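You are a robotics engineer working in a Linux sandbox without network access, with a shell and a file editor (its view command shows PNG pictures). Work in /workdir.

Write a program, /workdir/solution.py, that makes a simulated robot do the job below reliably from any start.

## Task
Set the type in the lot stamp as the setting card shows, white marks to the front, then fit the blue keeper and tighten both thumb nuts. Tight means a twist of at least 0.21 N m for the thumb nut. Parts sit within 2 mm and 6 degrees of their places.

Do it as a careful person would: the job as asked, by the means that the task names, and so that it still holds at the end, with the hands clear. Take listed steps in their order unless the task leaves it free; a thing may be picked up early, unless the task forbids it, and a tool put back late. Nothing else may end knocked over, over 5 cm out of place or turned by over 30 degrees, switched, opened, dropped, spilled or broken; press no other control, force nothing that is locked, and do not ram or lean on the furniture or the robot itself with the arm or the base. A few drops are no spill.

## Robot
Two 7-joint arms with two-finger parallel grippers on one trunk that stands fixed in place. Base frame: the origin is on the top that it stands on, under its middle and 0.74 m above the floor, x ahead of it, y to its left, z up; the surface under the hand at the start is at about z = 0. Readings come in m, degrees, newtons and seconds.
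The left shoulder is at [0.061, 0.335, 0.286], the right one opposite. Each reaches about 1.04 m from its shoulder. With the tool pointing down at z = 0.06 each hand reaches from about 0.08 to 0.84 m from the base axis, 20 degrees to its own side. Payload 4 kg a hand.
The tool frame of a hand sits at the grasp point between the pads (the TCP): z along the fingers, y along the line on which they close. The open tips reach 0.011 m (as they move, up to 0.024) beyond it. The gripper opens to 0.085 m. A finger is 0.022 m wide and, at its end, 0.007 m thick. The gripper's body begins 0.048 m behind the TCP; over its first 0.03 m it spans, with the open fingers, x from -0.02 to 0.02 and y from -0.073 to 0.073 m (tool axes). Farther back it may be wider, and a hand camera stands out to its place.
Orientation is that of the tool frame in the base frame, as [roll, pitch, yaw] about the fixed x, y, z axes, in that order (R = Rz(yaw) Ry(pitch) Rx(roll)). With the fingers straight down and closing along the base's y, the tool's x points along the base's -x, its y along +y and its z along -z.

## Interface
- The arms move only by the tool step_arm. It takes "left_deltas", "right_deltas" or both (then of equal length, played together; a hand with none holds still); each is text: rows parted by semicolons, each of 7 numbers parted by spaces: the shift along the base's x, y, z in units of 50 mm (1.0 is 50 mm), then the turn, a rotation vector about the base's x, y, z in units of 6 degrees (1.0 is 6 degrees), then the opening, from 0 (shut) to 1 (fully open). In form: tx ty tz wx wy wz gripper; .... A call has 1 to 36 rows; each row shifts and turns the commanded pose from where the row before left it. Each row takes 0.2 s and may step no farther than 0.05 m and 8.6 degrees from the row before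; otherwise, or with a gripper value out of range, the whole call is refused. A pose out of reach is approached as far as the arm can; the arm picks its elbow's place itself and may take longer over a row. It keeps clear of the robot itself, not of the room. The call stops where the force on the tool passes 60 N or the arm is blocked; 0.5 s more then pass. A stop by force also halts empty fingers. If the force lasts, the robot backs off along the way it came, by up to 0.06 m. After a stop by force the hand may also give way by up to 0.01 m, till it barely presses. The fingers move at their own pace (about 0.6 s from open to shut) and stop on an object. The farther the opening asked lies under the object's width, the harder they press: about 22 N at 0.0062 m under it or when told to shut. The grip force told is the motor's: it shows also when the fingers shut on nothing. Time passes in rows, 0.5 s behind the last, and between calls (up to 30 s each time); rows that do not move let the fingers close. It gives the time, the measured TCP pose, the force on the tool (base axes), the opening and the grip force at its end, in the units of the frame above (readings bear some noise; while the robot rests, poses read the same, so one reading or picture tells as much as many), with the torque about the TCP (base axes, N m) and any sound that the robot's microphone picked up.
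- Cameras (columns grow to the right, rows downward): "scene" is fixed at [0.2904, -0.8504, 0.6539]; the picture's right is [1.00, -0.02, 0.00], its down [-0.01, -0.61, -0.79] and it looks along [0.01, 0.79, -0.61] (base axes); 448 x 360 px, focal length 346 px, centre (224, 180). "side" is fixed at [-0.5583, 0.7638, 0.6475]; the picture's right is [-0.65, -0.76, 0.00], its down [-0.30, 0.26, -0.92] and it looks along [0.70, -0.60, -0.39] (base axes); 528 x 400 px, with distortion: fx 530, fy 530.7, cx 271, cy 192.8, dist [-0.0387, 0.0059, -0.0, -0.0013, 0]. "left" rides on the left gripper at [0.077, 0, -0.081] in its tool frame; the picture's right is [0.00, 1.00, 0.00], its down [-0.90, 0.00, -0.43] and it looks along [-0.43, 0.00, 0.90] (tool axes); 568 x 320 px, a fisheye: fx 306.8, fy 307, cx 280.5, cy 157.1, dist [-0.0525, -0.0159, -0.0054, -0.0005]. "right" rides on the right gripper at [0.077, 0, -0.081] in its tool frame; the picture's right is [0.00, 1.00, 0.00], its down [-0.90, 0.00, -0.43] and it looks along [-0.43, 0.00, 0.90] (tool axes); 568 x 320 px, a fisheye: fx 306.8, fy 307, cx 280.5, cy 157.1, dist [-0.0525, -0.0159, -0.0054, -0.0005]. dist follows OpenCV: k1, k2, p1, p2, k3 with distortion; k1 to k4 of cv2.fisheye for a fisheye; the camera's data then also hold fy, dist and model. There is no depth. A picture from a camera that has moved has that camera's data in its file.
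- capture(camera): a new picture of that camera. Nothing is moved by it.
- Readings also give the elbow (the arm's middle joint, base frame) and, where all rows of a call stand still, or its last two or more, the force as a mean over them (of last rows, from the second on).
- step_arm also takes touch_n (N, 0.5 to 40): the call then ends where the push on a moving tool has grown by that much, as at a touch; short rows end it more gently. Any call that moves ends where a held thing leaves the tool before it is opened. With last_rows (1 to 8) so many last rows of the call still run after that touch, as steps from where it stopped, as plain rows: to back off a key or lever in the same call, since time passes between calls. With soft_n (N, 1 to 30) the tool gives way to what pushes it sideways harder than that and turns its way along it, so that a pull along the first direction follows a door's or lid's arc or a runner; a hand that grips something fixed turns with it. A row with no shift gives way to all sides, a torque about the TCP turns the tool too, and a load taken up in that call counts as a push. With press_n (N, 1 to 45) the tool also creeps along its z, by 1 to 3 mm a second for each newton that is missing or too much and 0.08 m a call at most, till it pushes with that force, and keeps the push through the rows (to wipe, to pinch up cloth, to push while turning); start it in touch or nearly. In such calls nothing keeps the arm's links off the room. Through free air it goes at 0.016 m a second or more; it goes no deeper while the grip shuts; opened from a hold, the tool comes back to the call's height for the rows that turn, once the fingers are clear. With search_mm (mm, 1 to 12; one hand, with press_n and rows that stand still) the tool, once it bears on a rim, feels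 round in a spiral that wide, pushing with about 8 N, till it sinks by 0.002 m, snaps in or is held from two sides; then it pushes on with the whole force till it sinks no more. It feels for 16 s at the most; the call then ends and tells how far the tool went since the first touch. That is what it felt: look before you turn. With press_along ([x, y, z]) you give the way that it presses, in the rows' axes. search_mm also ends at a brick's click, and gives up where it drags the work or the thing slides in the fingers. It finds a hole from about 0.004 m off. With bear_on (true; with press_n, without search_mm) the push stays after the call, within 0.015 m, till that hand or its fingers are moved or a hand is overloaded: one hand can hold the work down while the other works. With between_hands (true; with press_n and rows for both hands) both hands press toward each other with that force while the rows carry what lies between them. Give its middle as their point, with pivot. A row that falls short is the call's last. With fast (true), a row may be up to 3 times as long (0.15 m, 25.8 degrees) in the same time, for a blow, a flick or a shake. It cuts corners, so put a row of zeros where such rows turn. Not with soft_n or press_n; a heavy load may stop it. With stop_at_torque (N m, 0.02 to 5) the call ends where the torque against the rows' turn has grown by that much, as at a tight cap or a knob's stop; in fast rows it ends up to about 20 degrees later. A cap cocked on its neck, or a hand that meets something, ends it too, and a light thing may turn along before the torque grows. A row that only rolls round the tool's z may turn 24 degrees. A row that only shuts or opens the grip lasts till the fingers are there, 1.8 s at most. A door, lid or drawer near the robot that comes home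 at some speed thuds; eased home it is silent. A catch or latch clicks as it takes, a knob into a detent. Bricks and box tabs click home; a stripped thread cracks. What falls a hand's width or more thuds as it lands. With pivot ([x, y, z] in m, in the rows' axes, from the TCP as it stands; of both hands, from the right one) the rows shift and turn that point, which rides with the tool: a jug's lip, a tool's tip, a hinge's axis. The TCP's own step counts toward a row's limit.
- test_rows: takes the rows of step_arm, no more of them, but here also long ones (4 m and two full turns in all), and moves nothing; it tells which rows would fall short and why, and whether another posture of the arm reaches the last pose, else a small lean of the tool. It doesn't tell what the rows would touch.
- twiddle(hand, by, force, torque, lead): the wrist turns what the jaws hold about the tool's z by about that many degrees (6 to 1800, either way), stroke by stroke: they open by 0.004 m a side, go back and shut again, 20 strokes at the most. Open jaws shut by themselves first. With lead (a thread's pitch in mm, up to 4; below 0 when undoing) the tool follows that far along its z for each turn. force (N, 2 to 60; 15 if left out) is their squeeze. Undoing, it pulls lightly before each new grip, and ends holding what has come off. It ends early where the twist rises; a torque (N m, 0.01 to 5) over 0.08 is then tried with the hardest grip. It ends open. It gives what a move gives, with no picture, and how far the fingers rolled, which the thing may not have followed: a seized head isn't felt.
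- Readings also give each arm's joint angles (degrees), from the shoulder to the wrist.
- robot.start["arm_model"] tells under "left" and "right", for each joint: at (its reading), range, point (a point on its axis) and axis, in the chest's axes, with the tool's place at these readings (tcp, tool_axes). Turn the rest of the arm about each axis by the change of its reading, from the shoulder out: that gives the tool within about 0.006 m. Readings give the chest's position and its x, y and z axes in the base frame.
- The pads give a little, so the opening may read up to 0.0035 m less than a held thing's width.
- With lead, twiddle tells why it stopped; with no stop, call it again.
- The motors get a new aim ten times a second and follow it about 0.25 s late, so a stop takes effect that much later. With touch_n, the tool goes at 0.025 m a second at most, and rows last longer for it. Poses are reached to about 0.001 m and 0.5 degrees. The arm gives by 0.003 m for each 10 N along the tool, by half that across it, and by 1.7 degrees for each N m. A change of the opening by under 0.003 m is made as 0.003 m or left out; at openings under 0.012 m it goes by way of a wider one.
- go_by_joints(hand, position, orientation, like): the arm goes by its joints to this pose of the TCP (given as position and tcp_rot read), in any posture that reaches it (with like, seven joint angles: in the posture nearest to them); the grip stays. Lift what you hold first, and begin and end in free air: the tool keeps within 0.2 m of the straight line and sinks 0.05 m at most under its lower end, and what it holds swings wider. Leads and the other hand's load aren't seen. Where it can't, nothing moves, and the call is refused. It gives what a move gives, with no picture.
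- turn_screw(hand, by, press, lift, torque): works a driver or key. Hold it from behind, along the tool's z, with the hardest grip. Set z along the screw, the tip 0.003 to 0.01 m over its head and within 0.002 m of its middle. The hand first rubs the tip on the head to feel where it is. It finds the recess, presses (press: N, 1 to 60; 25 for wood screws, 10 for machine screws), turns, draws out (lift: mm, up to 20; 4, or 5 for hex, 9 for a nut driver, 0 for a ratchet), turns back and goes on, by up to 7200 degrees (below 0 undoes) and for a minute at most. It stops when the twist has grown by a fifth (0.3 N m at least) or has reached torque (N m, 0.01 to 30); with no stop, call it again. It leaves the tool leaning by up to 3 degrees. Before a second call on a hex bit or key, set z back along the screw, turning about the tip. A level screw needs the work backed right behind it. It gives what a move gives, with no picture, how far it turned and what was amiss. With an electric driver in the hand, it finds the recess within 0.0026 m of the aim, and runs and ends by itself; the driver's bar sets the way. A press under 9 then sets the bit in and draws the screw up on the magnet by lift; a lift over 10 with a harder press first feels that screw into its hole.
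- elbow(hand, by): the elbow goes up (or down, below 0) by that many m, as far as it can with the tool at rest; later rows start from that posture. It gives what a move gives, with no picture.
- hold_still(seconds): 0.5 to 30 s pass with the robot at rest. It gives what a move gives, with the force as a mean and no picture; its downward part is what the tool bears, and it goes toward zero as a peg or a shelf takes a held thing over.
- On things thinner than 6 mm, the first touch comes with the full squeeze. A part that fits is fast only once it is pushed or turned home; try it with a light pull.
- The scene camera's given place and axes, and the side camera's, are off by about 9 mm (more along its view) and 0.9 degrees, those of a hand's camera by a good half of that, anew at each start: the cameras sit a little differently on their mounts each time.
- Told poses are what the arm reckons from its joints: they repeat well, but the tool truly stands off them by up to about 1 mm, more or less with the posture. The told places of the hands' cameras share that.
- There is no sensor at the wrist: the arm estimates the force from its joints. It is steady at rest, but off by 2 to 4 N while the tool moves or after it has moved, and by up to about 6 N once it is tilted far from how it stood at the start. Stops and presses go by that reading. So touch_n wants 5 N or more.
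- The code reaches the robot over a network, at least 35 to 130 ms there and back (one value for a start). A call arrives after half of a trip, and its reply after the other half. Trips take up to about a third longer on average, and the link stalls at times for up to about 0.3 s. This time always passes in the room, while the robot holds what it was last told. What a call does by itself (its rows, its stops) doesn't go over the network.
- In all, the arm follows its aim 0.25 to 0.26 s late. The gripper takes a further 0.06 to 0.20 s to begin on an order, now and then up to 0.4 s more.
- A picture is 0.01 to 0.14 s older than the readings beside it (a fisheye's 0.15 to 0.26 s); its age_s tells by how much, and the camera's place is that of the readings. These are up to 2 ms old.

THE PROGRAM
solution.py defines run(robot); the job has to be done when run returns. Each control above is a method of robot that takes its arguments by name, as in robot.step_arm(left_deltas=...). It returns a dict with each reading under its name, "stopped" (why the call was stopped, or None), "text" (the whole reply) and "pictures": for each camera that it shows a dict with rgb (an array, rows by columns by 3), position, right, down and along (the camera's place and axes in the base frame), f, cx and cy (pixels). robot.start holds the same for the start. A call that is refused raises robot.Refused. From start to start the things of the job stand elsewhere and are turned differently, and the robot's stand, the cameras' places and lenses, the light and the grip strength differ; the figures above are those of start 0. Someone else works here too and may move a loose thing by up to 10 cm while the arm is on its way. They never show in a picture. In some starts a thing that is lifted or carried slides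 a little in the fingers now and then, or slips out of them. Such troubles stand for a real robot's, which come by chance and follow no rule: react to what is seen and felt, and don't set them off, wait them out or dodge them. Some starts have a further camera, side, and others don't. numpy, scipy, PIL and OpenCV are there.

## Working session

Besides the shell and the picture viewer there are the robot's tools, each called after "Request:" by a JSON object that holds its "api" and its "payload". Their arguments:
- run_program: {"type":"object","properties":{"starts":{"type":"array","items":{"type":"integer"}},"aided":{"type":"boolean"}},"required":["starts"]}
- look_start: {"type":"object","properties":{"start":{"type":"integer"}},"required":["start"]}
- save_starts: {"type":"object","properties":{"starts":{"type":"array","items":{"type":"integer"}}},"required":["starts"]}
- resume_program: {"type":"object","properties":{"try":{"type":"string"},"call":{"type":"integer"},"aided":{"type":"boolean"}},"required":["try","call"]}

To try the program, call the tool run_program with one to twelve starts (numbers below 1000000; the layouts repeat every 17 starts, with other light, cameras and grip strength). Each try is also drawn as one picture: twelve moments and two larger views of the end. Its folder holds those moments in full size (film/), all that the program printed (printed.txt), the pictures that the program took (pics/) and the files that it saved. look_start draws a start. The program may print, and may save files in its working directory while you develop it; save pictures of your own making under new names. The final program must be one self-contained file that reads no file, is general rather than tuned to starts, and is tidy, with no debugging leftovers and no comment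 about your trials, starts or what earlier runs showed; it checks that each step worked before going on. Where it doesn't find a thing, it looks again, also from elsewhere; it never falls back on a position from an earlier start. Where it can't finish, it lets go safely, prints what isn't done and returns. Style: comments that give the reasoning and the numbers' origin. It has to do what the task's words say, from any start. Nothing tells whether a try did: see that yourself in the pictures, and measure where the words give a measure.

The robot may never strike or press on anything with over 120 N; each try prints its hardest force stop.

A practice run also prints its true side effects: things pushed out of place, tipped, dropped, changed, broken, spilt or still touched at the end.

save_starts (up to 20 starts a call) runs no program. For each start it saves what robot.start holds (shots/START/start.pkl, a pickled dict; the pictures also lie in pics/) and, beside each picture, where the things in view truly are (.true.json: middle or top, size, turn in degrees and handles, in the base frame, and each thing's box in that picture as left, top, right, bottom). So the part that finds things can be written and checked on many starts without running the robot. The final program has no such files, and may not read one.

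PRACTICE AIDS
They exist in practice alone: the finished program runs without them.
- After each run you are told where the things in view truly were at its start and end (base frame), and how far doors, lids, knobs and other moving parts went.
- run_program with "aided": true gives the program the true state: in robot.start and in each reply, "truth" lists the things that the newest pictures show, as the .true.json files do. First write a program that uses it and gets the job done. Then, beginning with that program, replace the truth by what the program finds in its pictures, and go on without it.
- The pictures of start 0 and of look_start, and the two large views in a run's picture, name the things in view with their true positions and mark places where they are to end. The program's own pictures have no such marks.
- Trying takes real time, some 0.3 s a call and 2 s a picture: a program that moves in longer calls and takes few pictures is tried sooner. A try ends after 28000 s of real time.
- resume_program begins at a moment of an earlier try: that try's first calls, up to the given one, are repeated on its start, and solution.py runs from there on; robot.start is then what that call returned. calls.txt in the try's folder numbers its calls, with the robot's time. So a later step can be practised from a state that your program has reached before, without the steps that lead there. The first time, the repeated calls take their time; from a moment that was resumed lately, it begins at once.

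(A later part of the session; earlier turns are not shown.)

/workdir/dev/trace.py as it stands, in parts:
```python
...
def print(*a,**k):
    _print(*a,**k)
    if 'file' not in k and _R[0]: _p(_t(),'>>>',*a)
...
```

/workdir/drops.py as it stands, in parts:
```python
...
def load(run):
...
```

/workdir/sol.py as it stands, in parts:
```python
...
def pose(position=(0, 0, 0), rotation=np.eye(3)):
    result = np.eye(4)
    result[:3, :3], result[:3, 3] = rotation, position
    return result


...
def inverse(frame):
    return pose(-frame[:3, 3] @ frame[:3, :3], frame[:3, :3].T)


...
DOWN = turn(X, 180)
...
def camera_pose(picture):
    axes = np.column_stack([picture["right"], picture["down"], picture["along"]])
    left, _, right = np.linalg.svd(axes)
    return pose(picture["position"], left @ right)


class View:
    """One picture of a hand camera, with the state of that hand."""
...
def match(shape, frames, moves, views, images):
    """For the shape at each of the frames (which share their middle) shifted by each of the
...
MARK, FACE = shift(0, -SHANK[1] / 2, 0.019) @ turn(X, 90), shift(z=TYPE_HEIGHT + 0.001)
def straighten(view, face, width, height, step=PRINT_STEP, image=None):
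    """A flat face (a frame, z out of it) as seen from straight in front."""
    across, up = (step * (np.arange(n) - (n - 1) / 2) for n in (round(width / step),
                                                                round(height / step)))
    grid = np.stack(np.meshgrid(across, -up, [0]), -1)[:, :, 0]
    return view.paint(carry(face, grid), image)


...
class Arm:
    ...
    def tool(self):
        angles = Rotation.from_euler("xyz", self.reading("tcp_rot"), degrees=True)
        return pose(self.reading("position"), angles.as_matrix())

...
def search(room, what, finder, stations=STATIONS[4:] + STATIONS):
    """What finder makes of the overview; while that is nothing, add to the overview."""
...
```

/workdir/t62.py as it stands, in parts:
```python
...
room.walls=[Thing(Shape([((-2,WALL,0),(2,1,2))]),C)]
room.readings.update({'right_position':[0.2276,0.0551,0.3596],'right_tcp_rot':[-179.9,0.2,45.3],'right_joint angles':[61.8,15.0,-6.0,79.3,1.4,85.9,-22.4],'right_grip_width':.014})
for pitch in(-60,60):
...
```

```bash
cd /workdir; cat dev/log.py dev/askew.py; cat show.py; grep -h "sight_load" runs/05[3-9]*/trace.txt runs/04[69]*/trace.txt | grep -v TROUBLE | grep "sup  like" | awk '{print $NF}' | sort -n | awk '{a[NR]=$1} END{print NR; for(i=1;i<=40;i++) printf "%s ", a[i]; print ""; print a[int(NR*.05)], a[int(NR*.1)], a[int(NR*.5)]}'
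```

```text
import pickle as _pickle
REPLAY=None
class _Log:
    def __init__(s, robot):
        s._r=robot; s.start=robot.start; s.Refused=robot.Refused; s.f=open('log.pkl','wb'); s.n=0; s.old=[]
        if REPLAY:
            f=open('/workdir/runs/%s/log.pkl'%REPLAY[0],'rb'); s.start=_pickle.load(f)[2]; n=0
            while n<REPLAY[1]:
                s.old.append(_pickle.load(f)); n+=not isinstance(s.old[-1][2],str)
        s.truth=s.start.get('truth')
        _pickle.dump(('start',{},s.start),s.f)
    def __getattr__(s,name):
        f=getattr(s._r,name)
        def call(**k):
            try:
                if s.old:
                    n,k,r=s.old.pop(0); assert n==name,('replay',s.n,n,name)
                    if isinstance(r,str): raise s.Refused(r)
                else: r=f(**k)
            except s.Refused as e:
                _pickle.dump((name,k,str(e)),s.f); print('   REFUSED',name,e); raise
            s.n+=1; s.truth=r.get('truth',s.truth)
            _pickle.dump((name,k,r),s.f); s.f.flush(); return r
        return call
# dev only: lay parts down, then force drags with skewed grasps
_nm0=next_move; _mg=moving_grasps; _state={}; _rng=np.random.default_rng(); _only=[None]
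def moving_grasps(part,reach=0.03,skew=0):
    if _only[0] is not None and reach>.1 and skew!=_only[0]: return []
    return _mg(part,reach,skew)
def next_move(room,part,seat):
    k=_state.get(part,0); _state[part]=k+1
    if part.shape is not KEEPER and (len(room.fitted) in(0,2,4,6,9,13)):
        if k==0 and lean(part.frame)<10:
            lying=[turn(X,90),turn(X,-90)] if _rng.random()<.5 or part.shape is NUT else [turn(Y,90),turn(Y,-90)]
            m=cheapest(bench_moves(room,part,lying))
            if m: _p(_t(),'LAY'); return m,detour
        elif k<=1:
            _only[0]=int(_rng.choice([15,-15,30,-30,45])); m=drag(room,part,room.chase.frame@seat.frame); _p(_t(),'SKEW',_only[0],m and (round(slant(m.pick)),m.grasp.width,_c(part.frame),_c(m.goal))); _only[0]=None
            if m: return m,drag
    return _nm0(room,part,seat)
_wrap('grip',lambda r,m,a:'w %.1f of %.1f'%(m.arm.opening*1000,m.grasp.width*1000) if a else None)
import cv2,sys,pickle,numpy as np
def load(f):
    if f.endswith('.pkl'): return pickle.load(open(f,'rb'))[0]['rgb'][...,::-1]
    return cv2.imread(f)
out=sys.argv[1]; sc=float(sys.argv[2]); cols=int(sys.argv[3])
ims=[cv2.resize(np.ascontiguousarray(load(f)[::-1,::-1]),None,fx=sc,fy=sc,interpolation=cv2.INTER_CUBIC) for f in sys.argv[4:]]
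while len(ims)%cols: ims.append(ims[0]*0)
cv2.imwrite(out,np.vstack([np.hstack(ims[i:i+cols]) for i in range(0,len(ims),cols)]))
1084
0.54 0.57 0.61 0.62 0.65 0.65 0.66 0.66 0.68 0.68 0.70 0.71 0.72 0.72 0.73 0.73 0.74 0.74 0.74 0.76 0.77 0.78 0.79 0.80 0.81 0.81 0.81 0.81 0.82 0.82 0.82 0.82 0.82 0.82 0.82 0.82 0.83 0.83 0.83 0.83 
0.84 0.88 0.96
```

```bash
cd /workdir; sed -n 1,110p src/20_vision.py; grep -n -B12 -A8 "does not go" runs/059_start8/trace.txt | cut -c1-200 | head -70
```

```text
# --------------------------------------------------------------------------
# Pictures and outline fitting
# --------------------------------------------------------------------------

# Colours as log(red / green) + i log(blue / green), less the same for the bench's mat:
# that takes out both the light's strength and the camera's cast. Medians over many pictures.
GREY, WOOD, BRASS, BLUE = 0.18 + 0.14j, 0.39 - 0.09j, 0.38 - 0.52j, -0.15 + 0.32j
COLOURS = {TYPE: GREY, SPACER: BRASS, NUT: BRASS, KEEPER: BLUE}


def camera_pose(picture):
    axes = np.column_stack([picture["right"], picture["down"], picture["along"]])
    left, _, right = np.linalg.svd(axes)
    return pose(picture["position"], left @ right)


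class View:
    """One picture of a hand camera, with the state of that hand."""

    def __init__(self, picture, arm, opening):
        self.rgb = np.asarray(picture["rgb"], np.float32)
        self.arm, self.opening = arm, opening
        self.told = camera_pose(picture)
        self.tool = self.told @ inverse(arm.mount)
        self.focal = np.array([picture["f"], picture.get("fy", picture["f"])])
        self.centre = np.array([picture["cx"], picture["cy"]])
        self.warp = np.r_[np.asarray(picture["dist"])[3::-1], 1.0]
        self.clear = self.clear_pixels()
        red, green, blue = cv2.split(np.log(cv2.GaussianBlur(self.rgb, (0, 0), 0.8) + 4))
        tint = red - green + 1j * (blue - green)
        # The mat is the bright one of the green things; the wall behind it is a dark green.
        mat = (tint.real < -0.12) & (tint.imag < -0.02) & (self.clear > 0)
        mat = mat & (green > np.percentile(green[mat], 80) - 0.5) if mat.any() else self.clear > 0
        self.tint = tint - np.median(tint.real[mat]) - 1j * np.median(tint.imag[mat])
        self.light = green - np.median(green[mat])

    @property
    def camera(self):
        return self.told @ self.arm.mount_error

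    @property
    def eye(self):
        return self.camera[:3, 3]

    def project(self, points, camera=None):
        """Pixels of points in the base frame, by OpenCV's fisheye model."""
        local = carry(inverse(self.camera if camera is None else camera), points)
        radius = np.hypot(local[..., 0], local[..., 1]) + 1e-12
        # Beyond 80 degrees the model's polynomial would fold back into the picture.
        angle = np.minimum(np.arctan2(radius, local[..., 2]), 1.4)
        scale = angle * np.polyval(self.warp, angle ** 2) / radius
        return self.centre + self.focal * local[..., :2] * scale[..., None]

    def clear_pixels(self):
        """1 where the picture shows the room: not the fingers, the rim or the dark corners."""
        rows, columns = self.rgb.shape[:2]
        mask = np.zeros((rows, columns), np.float32)
        cv2.circle(mask, (round(self.centre[0]), round(self.centre[1])), 290, 1, -1)
        mask[:3], mask[-3:], mask[:, :3], mask[:, -3:] = 0, 0, 0, 0
        grow = self.arm.mount_doubt
        for low, high in finger_boxes(self.opening):
            corners = Shape([(np.array(low) - grow, np.array(high) + grow)]).corners
            pixels = self.project(carry(self.tool, corners)).round().astype(np.int32)
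            cv2.fillConvexPoly(mask, cv2.convexHull(pixels), 0)
        return mask

    def shows(self, colour):
        """For each pixel, from -1 if it is not of that colour to 1 if it is; 0 if hidden."""
        ratio = self.tint / colour
        # Brass and wood lie 40 degrees of hue apart; paper, steel and type all count as grey.
        share = np.clip(1.2 * ratio.real, 0, 1) * (
            np.abs(np.angle(ratio)) < np.radians(30 if colour == GREY else 20))
        if colour == BRASS:
            # A highlight clips its red and green, but leaves it less blue than anything white.
            share[(self.rgb[..., 1] > 210) & (self.tint.real > 0.1) & (self.tint.imag < -0.05)] = 1
        return ((2 * share - 1) * self.clear).astype(np.float32)

    def sees(self, points, others=()):
        """Which points are in the clear part of the picture and behind none of the others."""
        seen = sample(self.clear, self.project(points), cv2.INTER_NEAREST) > 0
        for other in others:
            seen &= ~other.hides(self.eye, points, 0.0008)
        return seen

    def paint(self, points, image=None):
        return sample(self.rgb if image is None else image, self.project(points))


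def sample(image, pixels, method=cv2.INTER_LINEAR):
    """An image's values at an array of (column, row) pixels; 0 outside it."""
    pixels = np.asarray(pixels, np.float32)
    count = pixels.size // 2
    # OpenCV takes a map of at most 32767 rows and columns.
    table = np.zeros((count // 1024 + 1, 1024, 2), np.float32)
    table.reshape(-1, 2)[:count] = pixels.reshape(-1, 2)
    values = cv2.remap(image, table, None, method)
    values = values.reshape(-1, *image.shape[2:])[:count]
    return values.reshape(*pixels.shape[:-1], *image.shape[2:])


class Edges:
    """The edges of a thing as found in one view, within reach pixels of where they should be."""

    def __init__(self, view, shape, frame, reach, others=()):
        points = carry(frame, shape.points)
        seen = view.sees(points, others)
        seen &= ~Thing(shape, frame).hides(view.eye, points, -0.0001)
        points, tangents = points[seen], shape.tangents[seen] @ frame[:3, :3].T
74- 625.8 #306 next_move == pocket 3 piece of type left 0/0 
75- 632.0 #310 confirm True (-81.2 -219.6 0.0|179.6 0.0) sup 0.92 like 0.65
76- 637.3 #314 confirm True (-81.1 -220.0 0.0|179.7 0.0) sup 0.87 like 0.71
77- 642.1 #317 lift hold (-2.1 -0.0 -38.7|0.0 -0.2 0.0) w 20.1
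78- 650.3 #321 sight_load (-60.2 -0.5 86.6|0.2 0.4) hold (-3.9 -0.0 -38.7|0.0 -0.2 0.0) sup  like 0.81
79- 650.3 #321 sight_seat sup 0.86 0.90 0.90 0.89 chase (374.9, -30.1, -90.23)
80- 653.4 #324 sight_load (-61.2 -3.2 36.9|0.2 0.4) hold (-6.4 -3.3 -38.7|0.0 -0.2 0.0) sup  like 0.65
81- 653.4 #324 sight_seat sup 0.70 0.74 0.48 0.72 chase (375.2, -30.0, -90.26)
82- 662.0 #326 wiggle 0.0014 (-58.7 1.4 32.8|-0.0 0.2)
83- 664.9 #330 sight_load (-62.1 -2.0 35.8|-0.0 0.4) hold (-8.9 -3.8 -38.7|0.0 -0.2 0.0) sup  like 0.70
84- 664.9 #330 sight_seat sup 0.40 0.73 0.50 0.44 chase (375.2, -30.2, -90.25)
85- 673.3 #332 wiggle 0.0028 (-57.5 0.8 32.7|-0.0 0.4)
86: 673.3 #332 insert TROUBLE the piece of type does not go into its place
87: 673.3 #332 >>> Trying again for pocket 3: the piece of type does not go into its place.
88- 690.9 #342 put_down 
89- 692.7 #343 free_hand 
90- 698.5 #347 locate_chase sup 0.97 0.98 0.98 0.98 (375.7, -30.6, -90.13)
91- 706.0 #351 confirm False (-80.8 -200.3 0.0|-0.1 0.0) sup 0.38 like 
92- 711.4 #355 look_down [-0.13 -0.23  0.  ]
93- 714.9 #359 look_down [-0.03 -0.17  0.  ]
94- 714.9 #359 sightings n=2 0.44(-75 -195 35) 0.28(-185 10 35) 0.20(85 -10 60) 0.16(105 15 12) 0.15(10 15 12)
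95- 727.3 #367 recognise TYPE n=2 cov 0.61 sup 0.87 (-74.6 -195.8 0.0|-0.3 0.0)
--
155-1003.2 #500 next_move == pocket 6 piece of type left 8/8 
156-1007.9 #504 confirm True (-299.6 -80.9 8.0|0.5 0.0) sup 0.92 like 0.87
157-1013.1 #508 confirm True (-299.6 -81.3 8.0|0.5 0.0) sup 0.82 like 0.86
158-1017.8 #511 lift hold (-1.1 -0.0 -40.1|-0.0 -7.9 0.0) w 20.1
159-1023.8 #515 sight_load (-10.1 0.1 85.2|0.2 0.0) hold (-2.1 0.3 -40.3|0.0 -7.9 0.0) sup  like 0.68
160-1023.8 #515 sight_seat sup 0.89 0.82 0.82 0.83 chase (375.3, -30.2, -90.26)
161-1026.9 #518 sight_load (-16.9 0.1 37.0|0.2 0.0) hold (-9.6 0.3 -41.3|0.0 -7.9 0.0) sup  like 0.62
162-1026.9 #518 sight_seat sup 0.32 0.80 0.46 0.37 chase (375.0, -30.1, -90.2)
163-1035.7 #520 wiggle 0.0014 (-8.2 0.6 33.2|-0.2 0.1)
164-1038.6 #524 sight_load (-9.5 0.6 30.6|0.2 0.1) hold (-9.1 0.3 -46.7|0.0 -7.9 0.0) sup  like 0.92
165-1038.6 #524 sight_seat sup 0.70 0.78 0.40 0.62 chase (375.4, -30.1, -90.23)
166-1047.5 #526 wiggle 0.0028 (-6.8 0.3 27.8|-0.2 0.3)
167:1047.5 #526 insert TROUBLE the piece of type does not go into its place
168:1047.5 #526 >>> Trying again for pocket 6: the piece of type does not go into its place.
169-1065.0 #536 put_down 
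170-1066.9 #537 free_hand 
171-1072.7 #541 locate_chase sup 0.84 0.97 0.97 0.97 (375.8, -30.5, -90.23)
172-1080.1 #545 confirm False (-80.4 -200.4 0.0|-0.0 0.0) sup 0.45 like 
173-1085.4 #549 look_down [-0.13 -0.23  0.  ]
174-1088.9 #553 look_down [-0.03 -0.17  0.  ]
175-1088.9 #553 sightings n=2 0.51(-70 -200 35) 0.22(10 15 12) 0.21(90 5 35) 0.19(-185 15 35) 0.17(40 15 12)
176-1101.1 #561 recognise TYPE n=2 cov 0.63 sup 0.93 (-70.7 -200.4 0.0|-0.1 0.0)
```

```bash
cd /workdir; sed -n 1,386p src/30_arm.py
```

```text
# --------------------------------------------------------------------------
# One arm: kinematics, routes and moves
# --------------------------------------------------------------------------

JOINT_MARGIN = 4.0      # degrees that a planned way keeps from every joint's end
LOW, HIGH = 0.125, 0.36  # TCP heights: a held part clears the studs; the hand clears the card
CROSSING_GAP = 0.015    # what the hand and its load keep from everything while crossing


def pointing_down(position, like):
    """The tool at position, fingers straight down and closing the same way as in like."""
    yaw = np.degrees(np.arctan2(like[1, 1], like[0, 1])) + 90
    return flat(*position[:2], yaw, position[2]) @ DOWN


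class Arm:
    def __init__(self, room, name):
        self.room, self.name = room, name
        start = room.robot.start
        model = start["arm_model"][name]
        chest = pose(start["chest position"], np.array(start["chest axes"]).T)
        self.zero = np.radians(model["at"])
        self.limits = np.radians(model["range"])
        # Near a straight wrist, joints 5 and 7 flip round and end at their stops.
        self.limits[5, 0] = np.radians(8)
        self.pivots = carry(chest, model["point"])
        self.axes = np.array(model["axis"]) @ chest[:3, :3].T
        self.axes /= norm(self.axes, axis=1, keepdims=True)
        self.rest_tool = chest @ pose(model["tcp"], np.array(model["tool_axes"]).T)
        self.foot = self.pivots[0] * (1, 1, 0)

        self.mount = inverse(self.tool) @ camera_pose(start["pictures"][name])
        self.mount_error = np.eye(4)
        self.mount_doubt = 0.008    # how far the fingers may be from their place in a picture
        self.aim = self.tool        # the commanded pose
        self.fixes = 1              # how many readings that is a mean of
        self.grip = FULL_OPENING    # the opening last asked for
        self.load = None            # the part that it holds,
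        self.hold = None            # that part's frame in the tool's,
        self.load_width = None      # and the opening when it was gripped
        self.way_back = []          # from where it has stepped aside to
        self.dead_ends = []         # poses that it has tried for in vain
        self.calibrated = False     # whether its camera's true place has been found

    def reading(self, what):
        return self.room.readings[f"{self.name}_{what}"]

    @property
    def tool(self):
        angles = Rotation.from_euler("xyz", self.reading("tcp_rot"), degrees=True)
        return pose(self.reading("position"), angles.as_matrix())

    @property
    def joints(self):
        return np.radians(self.reading("joint angles"))

    @property
    def opening(self):
        return self.reading("grip_width")

    # ---- kinematics

    def forward(self, joints):
        """The tool's pose, the Jacobian and the joints' places."""
        frame, pivots, axes = np.eye(4), [], []
        for pivot, axis, angle in zip(self.pivots, self.axes, joints - self.zero):
            pivots.append(frame[:3, :3] @ pivot + frame[:3, 3])
            axes.append(frame[:3, :3] @ axis)
            rotation = rotation_of(axis * angle)
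            frame = frame @ pose(pivot - rotation @ pivot, rotation)
        tool, pivots, axes = frame @ self.rest_tool, np.array(pivots), np.array(axes)
        return tool, np.vstack([np.cross(axes, tool[:3, 3] - pivots).T, axes.T]), pivots

    def follow(self, joints, path):
        """Joint angles along a path. The arm's controller takes the least joint motion for
        each step, and so does this; None if it loses the path."""
        trace, start = [], self.forward(joints)[0]
        for end in path:
            for goal in between(start, end, 0.05, 15):
                for _ in range(6):
                    tool, jacobian, _ = self.forward(joints)
                    error = np.concatenate(difference(tool, goal))
                    if norm(error) < 0.001:
                        break
                    joints = joints + jacobian.T @ np.linalg.solve(
                        jacobian @ jacobian.T + 1e-4 * np.eye(6), error)
                else:
                    return None
                trace.append(joints)
            start = end
        return np.array(trace)

    def margin(self, trace):
        """The least room, in degrees, that any joint has along a trace."""
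        if trace is None:
            return -np.inf
        links = np.array([self.forward(joints)[2][2:6] for joints in trace[::-3]])
        # 0.06 m: the links' radius and a little.
        if min((wall.distance(links).min() for wall in self.room.walls), default=1) < 0.06:
            return -np.inf
        # The wrist may bend either way. The elbow's stretched end leaves the arm stiff and
        # slow, so it counts half.
        trace = np.where(np.arange(7) == 5, np.abs(trace), trace)
        low, high = trace - self.limits[:, 0], self.limits[:, 1] - trace
        low[:, 3] /= 2
        return np.degrees(min(low.min(), high.min()))

    def posture(self, path):
        """Joint angles for a path's first pose from which the arm can follow the rest,
        elbow up if that will do; None if there are none."""
        wrist = carry(path[0], (0, 0, -0.31))
        shoulder = self.pivots[1]
        # The wrist's centre is 0.31 m behind the TCP; the links are 0.42 and 0.31 m long.
        for goal in path:
            if not 0.24 < norm(carry(goal, (0, 0, -0.31)) - shoulder) < 0.735:
                return None
        bearing = np.arctan2(*(wrist - shoulder)[1::-1])
        best, best_margin = None, JOINT_MARGIN
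        for swivel in (0, -35, 35, -70, 70):
            seed = np.radians([0, 30, swivel, 90, 0, 60, 0.0])
            place = self.forward(seed)[2][5] - shoulder
            seed[0] = (bearing - np.arctan2(place[1], place[0])) * self.axes[0, 2]
            # Roll the hand first, so that the other joints need not help with that.
            tool = self.forward(seed)[0]
            seed[6] = difference(tool, path[0])[1] @ self.forward(seed)[1][3:, 6]
            trace = self.follow(seed, path[:1])
            if trace is None:
                continue
            joints = (trace[-1] + np.pi) % (2 * np.pi) - np.pi
            margin = self.margin(self.follow(joints, path))
            if margin > best_margin:
                best, best_margin = joints, margin
            if best_margin > 10:
                break
        return best

    # ---- routes

    def clearance(self, poses, opening=None, ignore=(), loaded=True):
        """The least distance between the hand, at these poses, and the room's things."""
        points = hand_points(round(self.opening if opening is None else opening, 3))
        if self.load is not None and loaded:
            points = np.vstack([points, carry(self.hold, self.load.shape.points[::3])])
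        return self.room.clearance(np.array([carry(p, points) for p in poses]), ignore)

    def crossings(self, start, end):
        """Ways from one raised pose to another: turning either way round, on an arc about the
        arm's foot (which keeps the reach even) or straight, tilted or held upright."""
        closing = [np.degrees(np.arctan2(p[1, 1], p[0, 1])) for p in (start, end)]
        short = (closing[1] - closing[0] + 180) % 360 - 180
        upright = [pointing_down(p[:3, 3], p) for p in (start, end)]
        for (first, last), arc, yaw in itertools.product(
                ((start, end), upright), (True, False), (short, short - np.copysign(360, short))):
            move, spin = difference(first, pose(last[:3, 3], turn(Z, -yaw)[:3, :3] @ last[:3, :3]))
            a, b = (complex(*(p[:2, 3] - self.foot[:2])) for p in (first, last))
            count = int(max(norm(move) / 0.04, abs(yaw) / 20, np.degrees(norm(spin)) / 15)) + 1
            way = [first]
            for share in np.arange(1, count + 1) / count:
                step = advance(first, move * share, spin * share)
                step[:3, :3] = turn(Z, yaw * share)[:3, :3] @ step[:3, :3]
                if arc:
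                    spot = (abs(a) + (abs(b) - abs(a)) * share) * np.exp(
                        1j * (np.angle(a) + np.angle(b / a) * share))
                    step[:2, 3] = self.foot[:2] + (spot.real, spot.imag)
                way.append(step)
            yield [start, *way, end]

    def route(self, target, paths=((),), margin=JOINT_MARGIN):
        """A way up, across and down to target, after which one of the paths can follow."""
        here, tested = self.tool, 0
        for height in (LOW, 0.16, 0.22, HIGH):
            up, over = (at_height(p, max(height, p[2, 3])) for p in (here, target))
            # Next to the trunk the way's ends are themselves closer than the usual gap.
            gap = np.clip(self.clearance([up, over]) - 0.002, 0.003, CROSSING_GAP)
            # Likewise, an arm that stands at a joint's stop may stay near it on the way.
            least = np.clip(self.margin(self.follow(self.joints, [up])) - 3, -20, margin)
            for way in self.crossings(up, over):
                if self.clearance(way) < gap:
                    continue
                trace = self.follow(self.joints, way + [target])
                # The first steps only leave the place where the arm already is.
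                if trace is None or self.margin(trace[min(3, len(trace) - 1):]) < least:
                    continue
                if all(self.margin(self.follow(trace[-1], [target, *path])) < margin
                       for path in paths):
                    continue
                if self.passes(way + [target, *paths[0][:1]]):
                    return way + [target]
                tested += 1
                if tested == 5:
                    return None
        return None

    def passes(self, path):
        """Whether the robot itself finds the whole path in reach and clear of its own parts."""
        ends = path[:1] + path[1:-6][::len(path) // 26 + 1] + path[1:][-6:]
        return "fall short" not in self.room.ask("test_rows", **self.text(self.steps(ends)))["text"]

    def travel(self, target, onward=(), further=()):
        """Go to target over the things on the bench, by way of a new posture if need be.
        That must do for the onward pose, and should do for one of the further paths too."""
        self.claim(target[:3, 3])
        for paths in filter(None, ([[*onward, *path] for path in further], [onward])):
            way = self.route(target, paths)
            for remedy in (self.come_back, self.lift_elbow,
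                           functools.partial(self.new_posture, target, paths)):
                if way is None and remedy():
                    way = self.route(target, paths)
            if way:
                self.way_back = []
                self.go(way, stride=0.025 if self.load else 0.045)
                return
        self.dead_ends.append([target, *onward][-1])
        raise Trouble(f"the {self.name} arm finds no way to {target[:3, 3].round(3)}")

    def claim(self, *spots):
        """Have the other arm leave room for this one to go to these spots."""
        self.room.worker = self
        for other in self.room.arms:
            if other is not self:
                other.make_way(self, [self.tool[:3, 3], *spots])

    def lift_elbow(self):
        """The elbow drifts sideways from move to move; tells whether it had to be set up."""
        raised, swivel = np.degrees(self.joints[1:3])
        # With the upper arm near upright there is no telling which way is up for the elbow.
        if raised < 20 or not 25 < abs(swivel) < 120:
            return False
        self.call("elbow", by=0.3)
        return True

    def come_back(self):
        """Retrace the way by which the arm stepped aside; tells whether there was one."""
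        way, self.way_back = self.way_back, []
        if way:
            self.claim(*(step[:3, 3] for step in way[::3]))
            self.go(way, stride=0.045, strict=False)
        return bool(way)

    def new_posture(self, target, paths):
        """Take up a posture that suits target and one of the paths from there; tells whether it
        did. It is only done high over the middle of the bench, where the swing meets nothing."""
        way = carry(self.room.chase.frame, (0, -0.12, 0)) - self.foot
        hub = self.foot + 0.42 * way / norm(way) + HIGH * Z
        postures = (self.posture([target, *path]) for path in paths)
        joints = next((joints for joints in postures if joints is not None), None)
        way = next(self.crossings(at_height(target, LOW), pointing_down(hub, target)))
        trace = None if joints is None else self.follow(joints, way)
        if trace is None:
            return False
        # The last joint only rolls the hand. Asked for a roll near its stop, the robot would
        # choose a posture of its own.
        joints = np.r_[trace[-1, :6], np.clip(trace[-1, 6], -2.5, 2.5)]
        if self.margin(joints[None]) < JOINT_MARGIN:
            return False
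        self.claim(hub, target[:3, 3])
        ways = (self.route(pointing_down(hub, turn(Z, change) @ self.tool), margin=margin)
                for margin in (JOINT_MARGIN, -15, -60) for change in (0, 45, -45, 90, -90, 180))
        way = next(filter(None, ways), None)
        if way is None:
            return False
        self.go(way, stride=0.03, strict=False)
        return norm(self.tool[:3, 3] - hub) < 0.08 and self.swing(joints)

    def swing(self, joints, halvings=2):
        """Go by the joints; tells whether it did. What is refused whole may do in halves."""
        tool = self.forward(joints)[0]
        angles = Rotation.from_matrix(tool[:3, :3]).as_euler("xyz", degrees=True)
        try:
            reply = self.call("go_by_joints", position=tool[:3, 3].tolist(),
                              orientation=angles.tolist(), like=np.degrees(joints).tolist())
        except Trouble:
            return halvings > 0 and all(self.swing(end, halvings - 1)
                                        for end in ((self.joints + joints) / 2, joints))
        return not reply["stopped"]

    def make_way(self, worker, spots):
        """Get out of the way if the other arm needs room to reach these spots."""
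        spots = [*spots, *carry(self.room.chase.frame, [(x, 0, 0) for x in STUDS])]
        lane = np.vstack([np.linspace(worker.foot, spot, 12) for spot in spots])[:, :2]

        def gap(hand, elbow=None):
            # Each hand reaches out up to 0.11 m with its camera, so 0.34 m leaves plenty. An
            # elbow is slimmer; when it is up, it stands a third of the way out to the hand.
            elbow = (2 * self.foot + hand) / 3 if elbow is None else elbow
            return min(norm(lane - hand[:2], axis=1).min(),
                       norm(lane - elbow[:2], axis=1).min() + 0.08, 0.34)

        if gap(self.tool[:3, 3]) < 0.28 or self.tool[2, 3] <= LOW:
            self.step_aside(gap)
        hand = self.tool[:3, 3]
        if gap(hand, self.reading("elbow")) < min(gap(hand) - 0.02, 0.25):
            self.call("elbow", by=0.3)

    def step_aside(self, gap):
        """Swing round, high up, to the place with the widest gap."""
        # With the elbow out to one side, a long swing winds the shoulder up to its stops.
        self.lift_elbow()
        here = self.tool
        bearing = np.degrees(np.arctan2(*(here[:3, 3] - self.foot)[1::-1]))
        # At 0.4 m the upper arm stays off the upright, where joints 1 and 3 trade places.
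        places = [(carry(flat(*self.foot[:2], angle), (radius, 0, HIGH)), angle - bearing, radius)
                  for angle in range(-120, 121, 15) for radius in (0.4, 0.28)]
        places.sort(key=lambda place: (-gap(place[0]), -place[2], abs(place[1])))
        for place, swing, _ in places:
            if gap(place) < gap(here[:3, 3]) + 0.03 and here[2, 3] > HIGH - 0.05:
                return
            for change in (swing, swing + 90, swing - 90):
                target = pointing_down(place, turn(Z, change) @ here)
                way = self.clearance([target]) > 0.03 and self.route(target)
                if way:
                    self.way_back = way[-2::-1] + self.way_back
                    self.go(way, stride=0.045)
                    return

    # ---- moves

    def steps(self, poses):
        return [np.concatenate(difference(a, b)) for a, b in zip([self.aim, *poses], poses)]

    def text(self, steps):
        """Steps (shift, rotation vector) as the argument that step_arm takes."""
        rows = [[*step[:3] / 0.05, *np.degrees(step[3:]) / 6, self.grip / FULL_OPENING]
                for step in steps]
        return {f"{self.name}_deltas": ";".join(" ".join(f"{v:.5f}" for v in r) for r in rows)}

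    def call(self, control, **arguments):
        """One of the robot's own routines; where it leaves the commanded pose is not told."""
        reply = self.room.ask(control, hand=self.name, **arguments)
        self.aim, self.fixes = self.tool, 1
        return reply

    def play(self, steps, **options):
        """Send steps; gives the reason if the robot stopped them.

        Rows count from the commanded pose, round which the joints stick and slip by 0.3 mm.
        So that pose is kept by dead reckoning and as a running mean over the readings."""
        for first in range(0, len(steps), 36):
            batch = steps[first:first + 36]
            stopped = self.room.ask("step_arm", **self.text(batch), **options)["stopped"]
            for step in batch:
                self.aim = advance(self.aim, step[:3], step[3:])
            move, spin = difference(self.aim, self.tool)
            if stopped or norm(move) > 0.0015 or norm(spin) > 0.02:
                self.fixes = 0
            if np.any(batch) or not self.fixes:
                self.fixes = min(self.fixes + 1, 5)
                self.aim = advance(self.aim, move / self.fixes, spin / self.fixes)
            if stopped and self.load and "left the tool" in stopped:
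                raise Trouble(f"the {self.load.name} has slipped out of the fingers")
            if stopped:
                return stopped
        return None

    def line(self, path, stride, swing=8):
        """Steps along straight lines through the poses of path."""
        return self.steps([step for start, end in zip([self.aim, *path], path)
                           for step in between(start, end, stride, swing)])

    def go(self, path, stride=0.02, strict=True):
        """Through the poses of path, in free air."""
        # A reading taken under load is off by the arm's give, and so is the move after it.
        for way in (path, path[-1:]):
            stopped = self.play(self.line(way, stride))
            move, spin = difference(self.tool, path[-1])
            if stopped or norm(move) < 0.002 and norm(spin) < 0.03:
                break
        if stopped or strict and (norm(move) > 0.004 or norm(spin) > 0.04):
            raise Trouble(f"the {self.name} arm did not arrive: {stopped or 'it fell short'}")

    def feel(self, path, force, stride=0.002):
        """Through the poses of path till the push has grown by force; tells whether it did.
        The stop comes 0.25 s late, which at 2 mm a row adds another 8 N."""
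        return self.play(self.line(path, stride, 2), touch_n=force) is not None

        self.grip = opening
        self.play([np.zeros(6)] * 3)

    def look(self):
        """A picture at rest: the fisheye's are up to 0.26 s old."""
        self.room.ask("hold_still", seconds=0.6)
        picture = self.room.ask("capture", camera=self.name)["pictures"][self.name]
        return View(picture, self, self.opening)
```

```bash
cd /workdir; cat > t67.py <<'E'
"""dataset of face follows, from traces"""
import glob,re,pickle,lg,sys
from sol import *
out=[]
class A: pass
def six(s):
    v=[float(x) for x in re.split('[ |]',s)]
    return inverse(DOWN)@pose(np.array(v[:3])/1000,Rotation.from_rotvec(np.radians(v[3:])).as_matrix())
for d in sorted(glob.glob('runs/05[3579]_*')+glob.glob('runs/04[69]_*')):
    try: T=open(d+'/trace.txt').read().split('\n')
    except: continue
    L=[e for e in lg.load(d) if not isinstance(e[2],str)]; st=L[0][2]; err={}; cur=None; kind=''
    for l in T:
        m=re.match(r'\s*[\d.]+ #(\d+) (\w+) (.*)',l)
        if not m: continue
        n,w,r=int(m[1]),m[2],m[3]
        if w=='calibrate' and 'TROUBLE' not in r: err[r.split()[0]]=np.array([float(x) for x in r[r.index('[')+1:-1].split()])/1000
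        if w=='confirm': cn=n
        if w=='lift' and 'TROUBLE' not in r:
            if L[cn][0]!='capture': cur=None; continue
            h=L[cn][1]['camera']; cur=dict(run=d,hand=h,err=err[h],start={k:st[k] for k in(h+'_position',h+'_tcp_rot')},spic={k:v for k,v in st['pictures'][h].items() if k!='rgb'},hold=six(re.search(r'hold \((.*?)\)',r)[1]),ref=(cn,L[cn][2]['pictures'][h],L[cn][2][h+'_grip_width']),looks=[])
        if w=='sight_load' and cur and 'sup  like' in r:
            if not cur['looks']: out.append(cur)
            cur['looks'].append((n,L[n][2]['pictures'][cur['hand']],L[n][2][cur['hand']+'_grip_width'],six(re.search(r'hold \((.*?)\)',r)[1]),float(r.split()[-1])))
print(len(out))
for c in out:
    for p in [c['ref'][1]]+[l[1] for l in c['looks']]: p['rgb']=np.asarray(p['rgb'],np.uint8)
pickle.dump(out,open('faces.pkl','wb'))
E
export OMP_NUM_THREADS=1 OPENBLAS_NUM_THREADS=1; time python3 t67.py; ls -la faces.pkl; grep -n "def straighten" -A14 src/20_vision.py; grep -n "^FACE\|^MARK\|^PRINT_STEP" src/*.py
```

```text
427:def straighten(view, face, width, height, step=PRINT_STEP, image=None):
428-    """A flat face (a frame, z out of it) as seen from straight in front."""
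429-    across, up = (step * (np.arange(n) - (n - 1) / 2) for n in (round(width / step),
430-                                                                round(height / step)))
431-    grid = np.stack(np.meshgrid(across, -up, [0]), -1)[:, :, 0]
432-    return view.paint(carry(face, grid), image)
433-
434-
435-def card_glyph(view, cell):
436-    """The white sign in one of the card's cells, cut to its bounds; None for a spacer's cell."""
437-    size = (CELL_SIZE[0] - 0.004, CELL_SIZE[1] - 0.008, 0.0004)
438-    if straighten(view, cell, *size, view.shows(BRASS)).mean() > 0:
439-        return None
440-    grey = straighten(view, cell, *size).mean(2)
441-    dark, bright = np.percentile(grey, (20, 98))
src/20_vision.py:421:PRINT_STEP = 0.00025    # what a pixel measures in a straightened picture of a face
src/20_vision.py:424:MARK, FACE = shift(0, -SHANK[1] / 2, 0.019) @ turn(X, 90), shift(z=TYPE_HEIGHT + 0.001)Traceback (most recent call last):
  File "/workdir/t67.py", line 21, in <module>
    h=L[cn][1]['camera']; cur=dict(run=d,hand=h,err=err[h],start={k:st[k] for k in(h+'_position',h+'_tcp_rot')},spic={k:v for k,v in st['pictures'][h].items() if k!='rgb'},hold=six(re.search(r'hold \((.*?)\)',r)[1]),ref=(cn,L[cn][2]['pictures'][h],L[cn][2][h+'_grip_width']),looks=[])
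                                                                                                                                                                                                                                                        ~~~~~~~~^^^^^^^^^^^^^^^^^
KeyError: 'right_grip_width'

real	0m0.842s
user	0m0.508s
sys	0m0.212s
ls: cannot access 'faces.pkl': No such file or directory
```

```bash
cd /workdir; sed -i "s/L\[cn\]\[2\]\[h+'_grip_width'\]/L[cn-1][2][h+'_grip_width']/; s/L\[n\]\[2\]\[cur\['hand'\]+'_grip_width'\]/L[n-1][2][cur['hand']+'_grip_width']/" t67.py
export OMP_NUM_THREADS=1 OPENBLAS_NUM_THREADS=1; time python3 t67.py; ls -la faces.pkl
cat > fc.py <<'E'
import pickle,sys
from sol import *
import sol
class A: pass
C=pickle.load(open('faces.pkl','rb'))
def views(c):
    a=A(); h=c['hand']; tool=pose(c['start'][h+'_position'],Rotation.from_euler('xyz',c['start'][h+'_tcp_rot'],degrees=True).as_matrix())
    a.mount=inverse(tool)@camera_pose(c['spic']); a.mount_error=pose(c['err']); a.mount_doubt=.002
    return View(c['ref'][1],a,c['ref'][2]),[View(l[1],a,l[2]) for l in c['looks']]
E
cat > t68.py <<'E'
from fc import *
rows=[]
for c in sorted(C,key=lambda c:min(l[4] for l in c['looks']))[:16]:
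    r,V=views(c); ims=[]
    for v in [r]+V[:2]:
        im=straighten(v,v.tool@c['hold']@FACE,.032,.022); ims.append(np.clip(255*(im/255)**.6,0,255))
    while len(ims)<3: ims.append(ims[0]*0)
    print(c['run'],[(l[0],l[4],((DOWN@l[3])[:3,3]*1000-(DOWN@c['hold'])[:3,3]*1000).round(1).tolist()) for l in c['looks']])
    rows.append(np.hstack(ims))
im=np.hstack([np.vstack(rows[:8]),np.vstack(rows[8:])]).astype(np.uint8)
cv2.imwrite('m.png',cv2.resize(im[...,::-1],None,fx=2,fy=2))
E
python3 t68.py
```

```text
519
-rw-r--r-- 1 agent agent 852407239 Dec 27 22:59 faces.pkl
runs/057_start3 [(629, 0.83, [-0.5, 0.2, 0.0]), (632, 0.54, [-3.5, -3.5, 0.0]), (638, 0.66, [-7.3, -6.5, 0.0])]
runs/057_start7 [(729, 0.73, [0.0, -0.5, -2.1]), (732, 0.61, [0.2, -0.5, -2.1])]
runs/059_start8 [(515, 0.68, [-1.0, 0.3, -0.2]), (518, 0.62, [-8.5, 0.3, -1.2]), (524, 0.92, [-8.0, 0.3, -6.6])]
runs/057_start7 [(587, 0.91, [-0.5, -0.5, 0.0]), (590, 0.65, [0.0, -0.3, 0.0])]
runs/059_start8 [(321, 0.81, [-1.8, 0.0, 0.0]), (324, 0.65, [-4.3, -3.3, 0.0]), (330, 0.7, [-6.8, -3.8, 0.0])]
runs/053_start58 [(273, 0.66, [-0.8, 0.3, -0.1]), (276, 0.87, [-1.3, 0.3, -0.2])]
runs/059_start8 [(218, 0.72, [-0.2, 0.0, 0.0]), (221, 0.71, [0.0, 0.0, 0.0])]
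runs/055_start79 [(207, 0.72, [0.8, 0.0, 0.0]), (210, 0.95, [0.3, -0.3, 0.0])]
runs/049_start41 [(292, 0.73, [0.5, 0.2, 0.0]), (295, 0.9, [0.0, 0.2, 0.0])]
runs/057_start1 [(702, 0.9, [-0.5, -0.7, 0.0]), (705, 0.74, [-0.8, -0.5, 0.0])]
runs/057_start3 [(694, 0.95, [0.0, 0.2, 0.0]), (697, 0.74, [0.2, 0.2, 0.0])]
runs/057_start3 [(1733, 0.94, [-0.3, 0.0, 0.0]), (1736, 0.74, [0.0, 0.0, 0.0])]
runs/049_start51 [(274, 0.76, [0.8, 0.0, 0.0]), (277, 0.9, [0.3, 0.0, 0.0])]
runs/053_start59 [(203, 0.77, [0.5, -0.5, 0.0]), (206, 0.94, [0.3, -0.5, 0.0])]
runs/057_start10 [(1172, 0.78, [0.0, 0.0, -1.9]), (1175, 0.91, [0.0, 0.0, -1.9])]
runs/053_start60 [(299, 0.79, [0.0, -0.2, 0.0]), (302, 0.98, [-0.3, -0.2, 0.0])]
real	0m5.865s
user	0m2.053s
sys	0m2.667s
```

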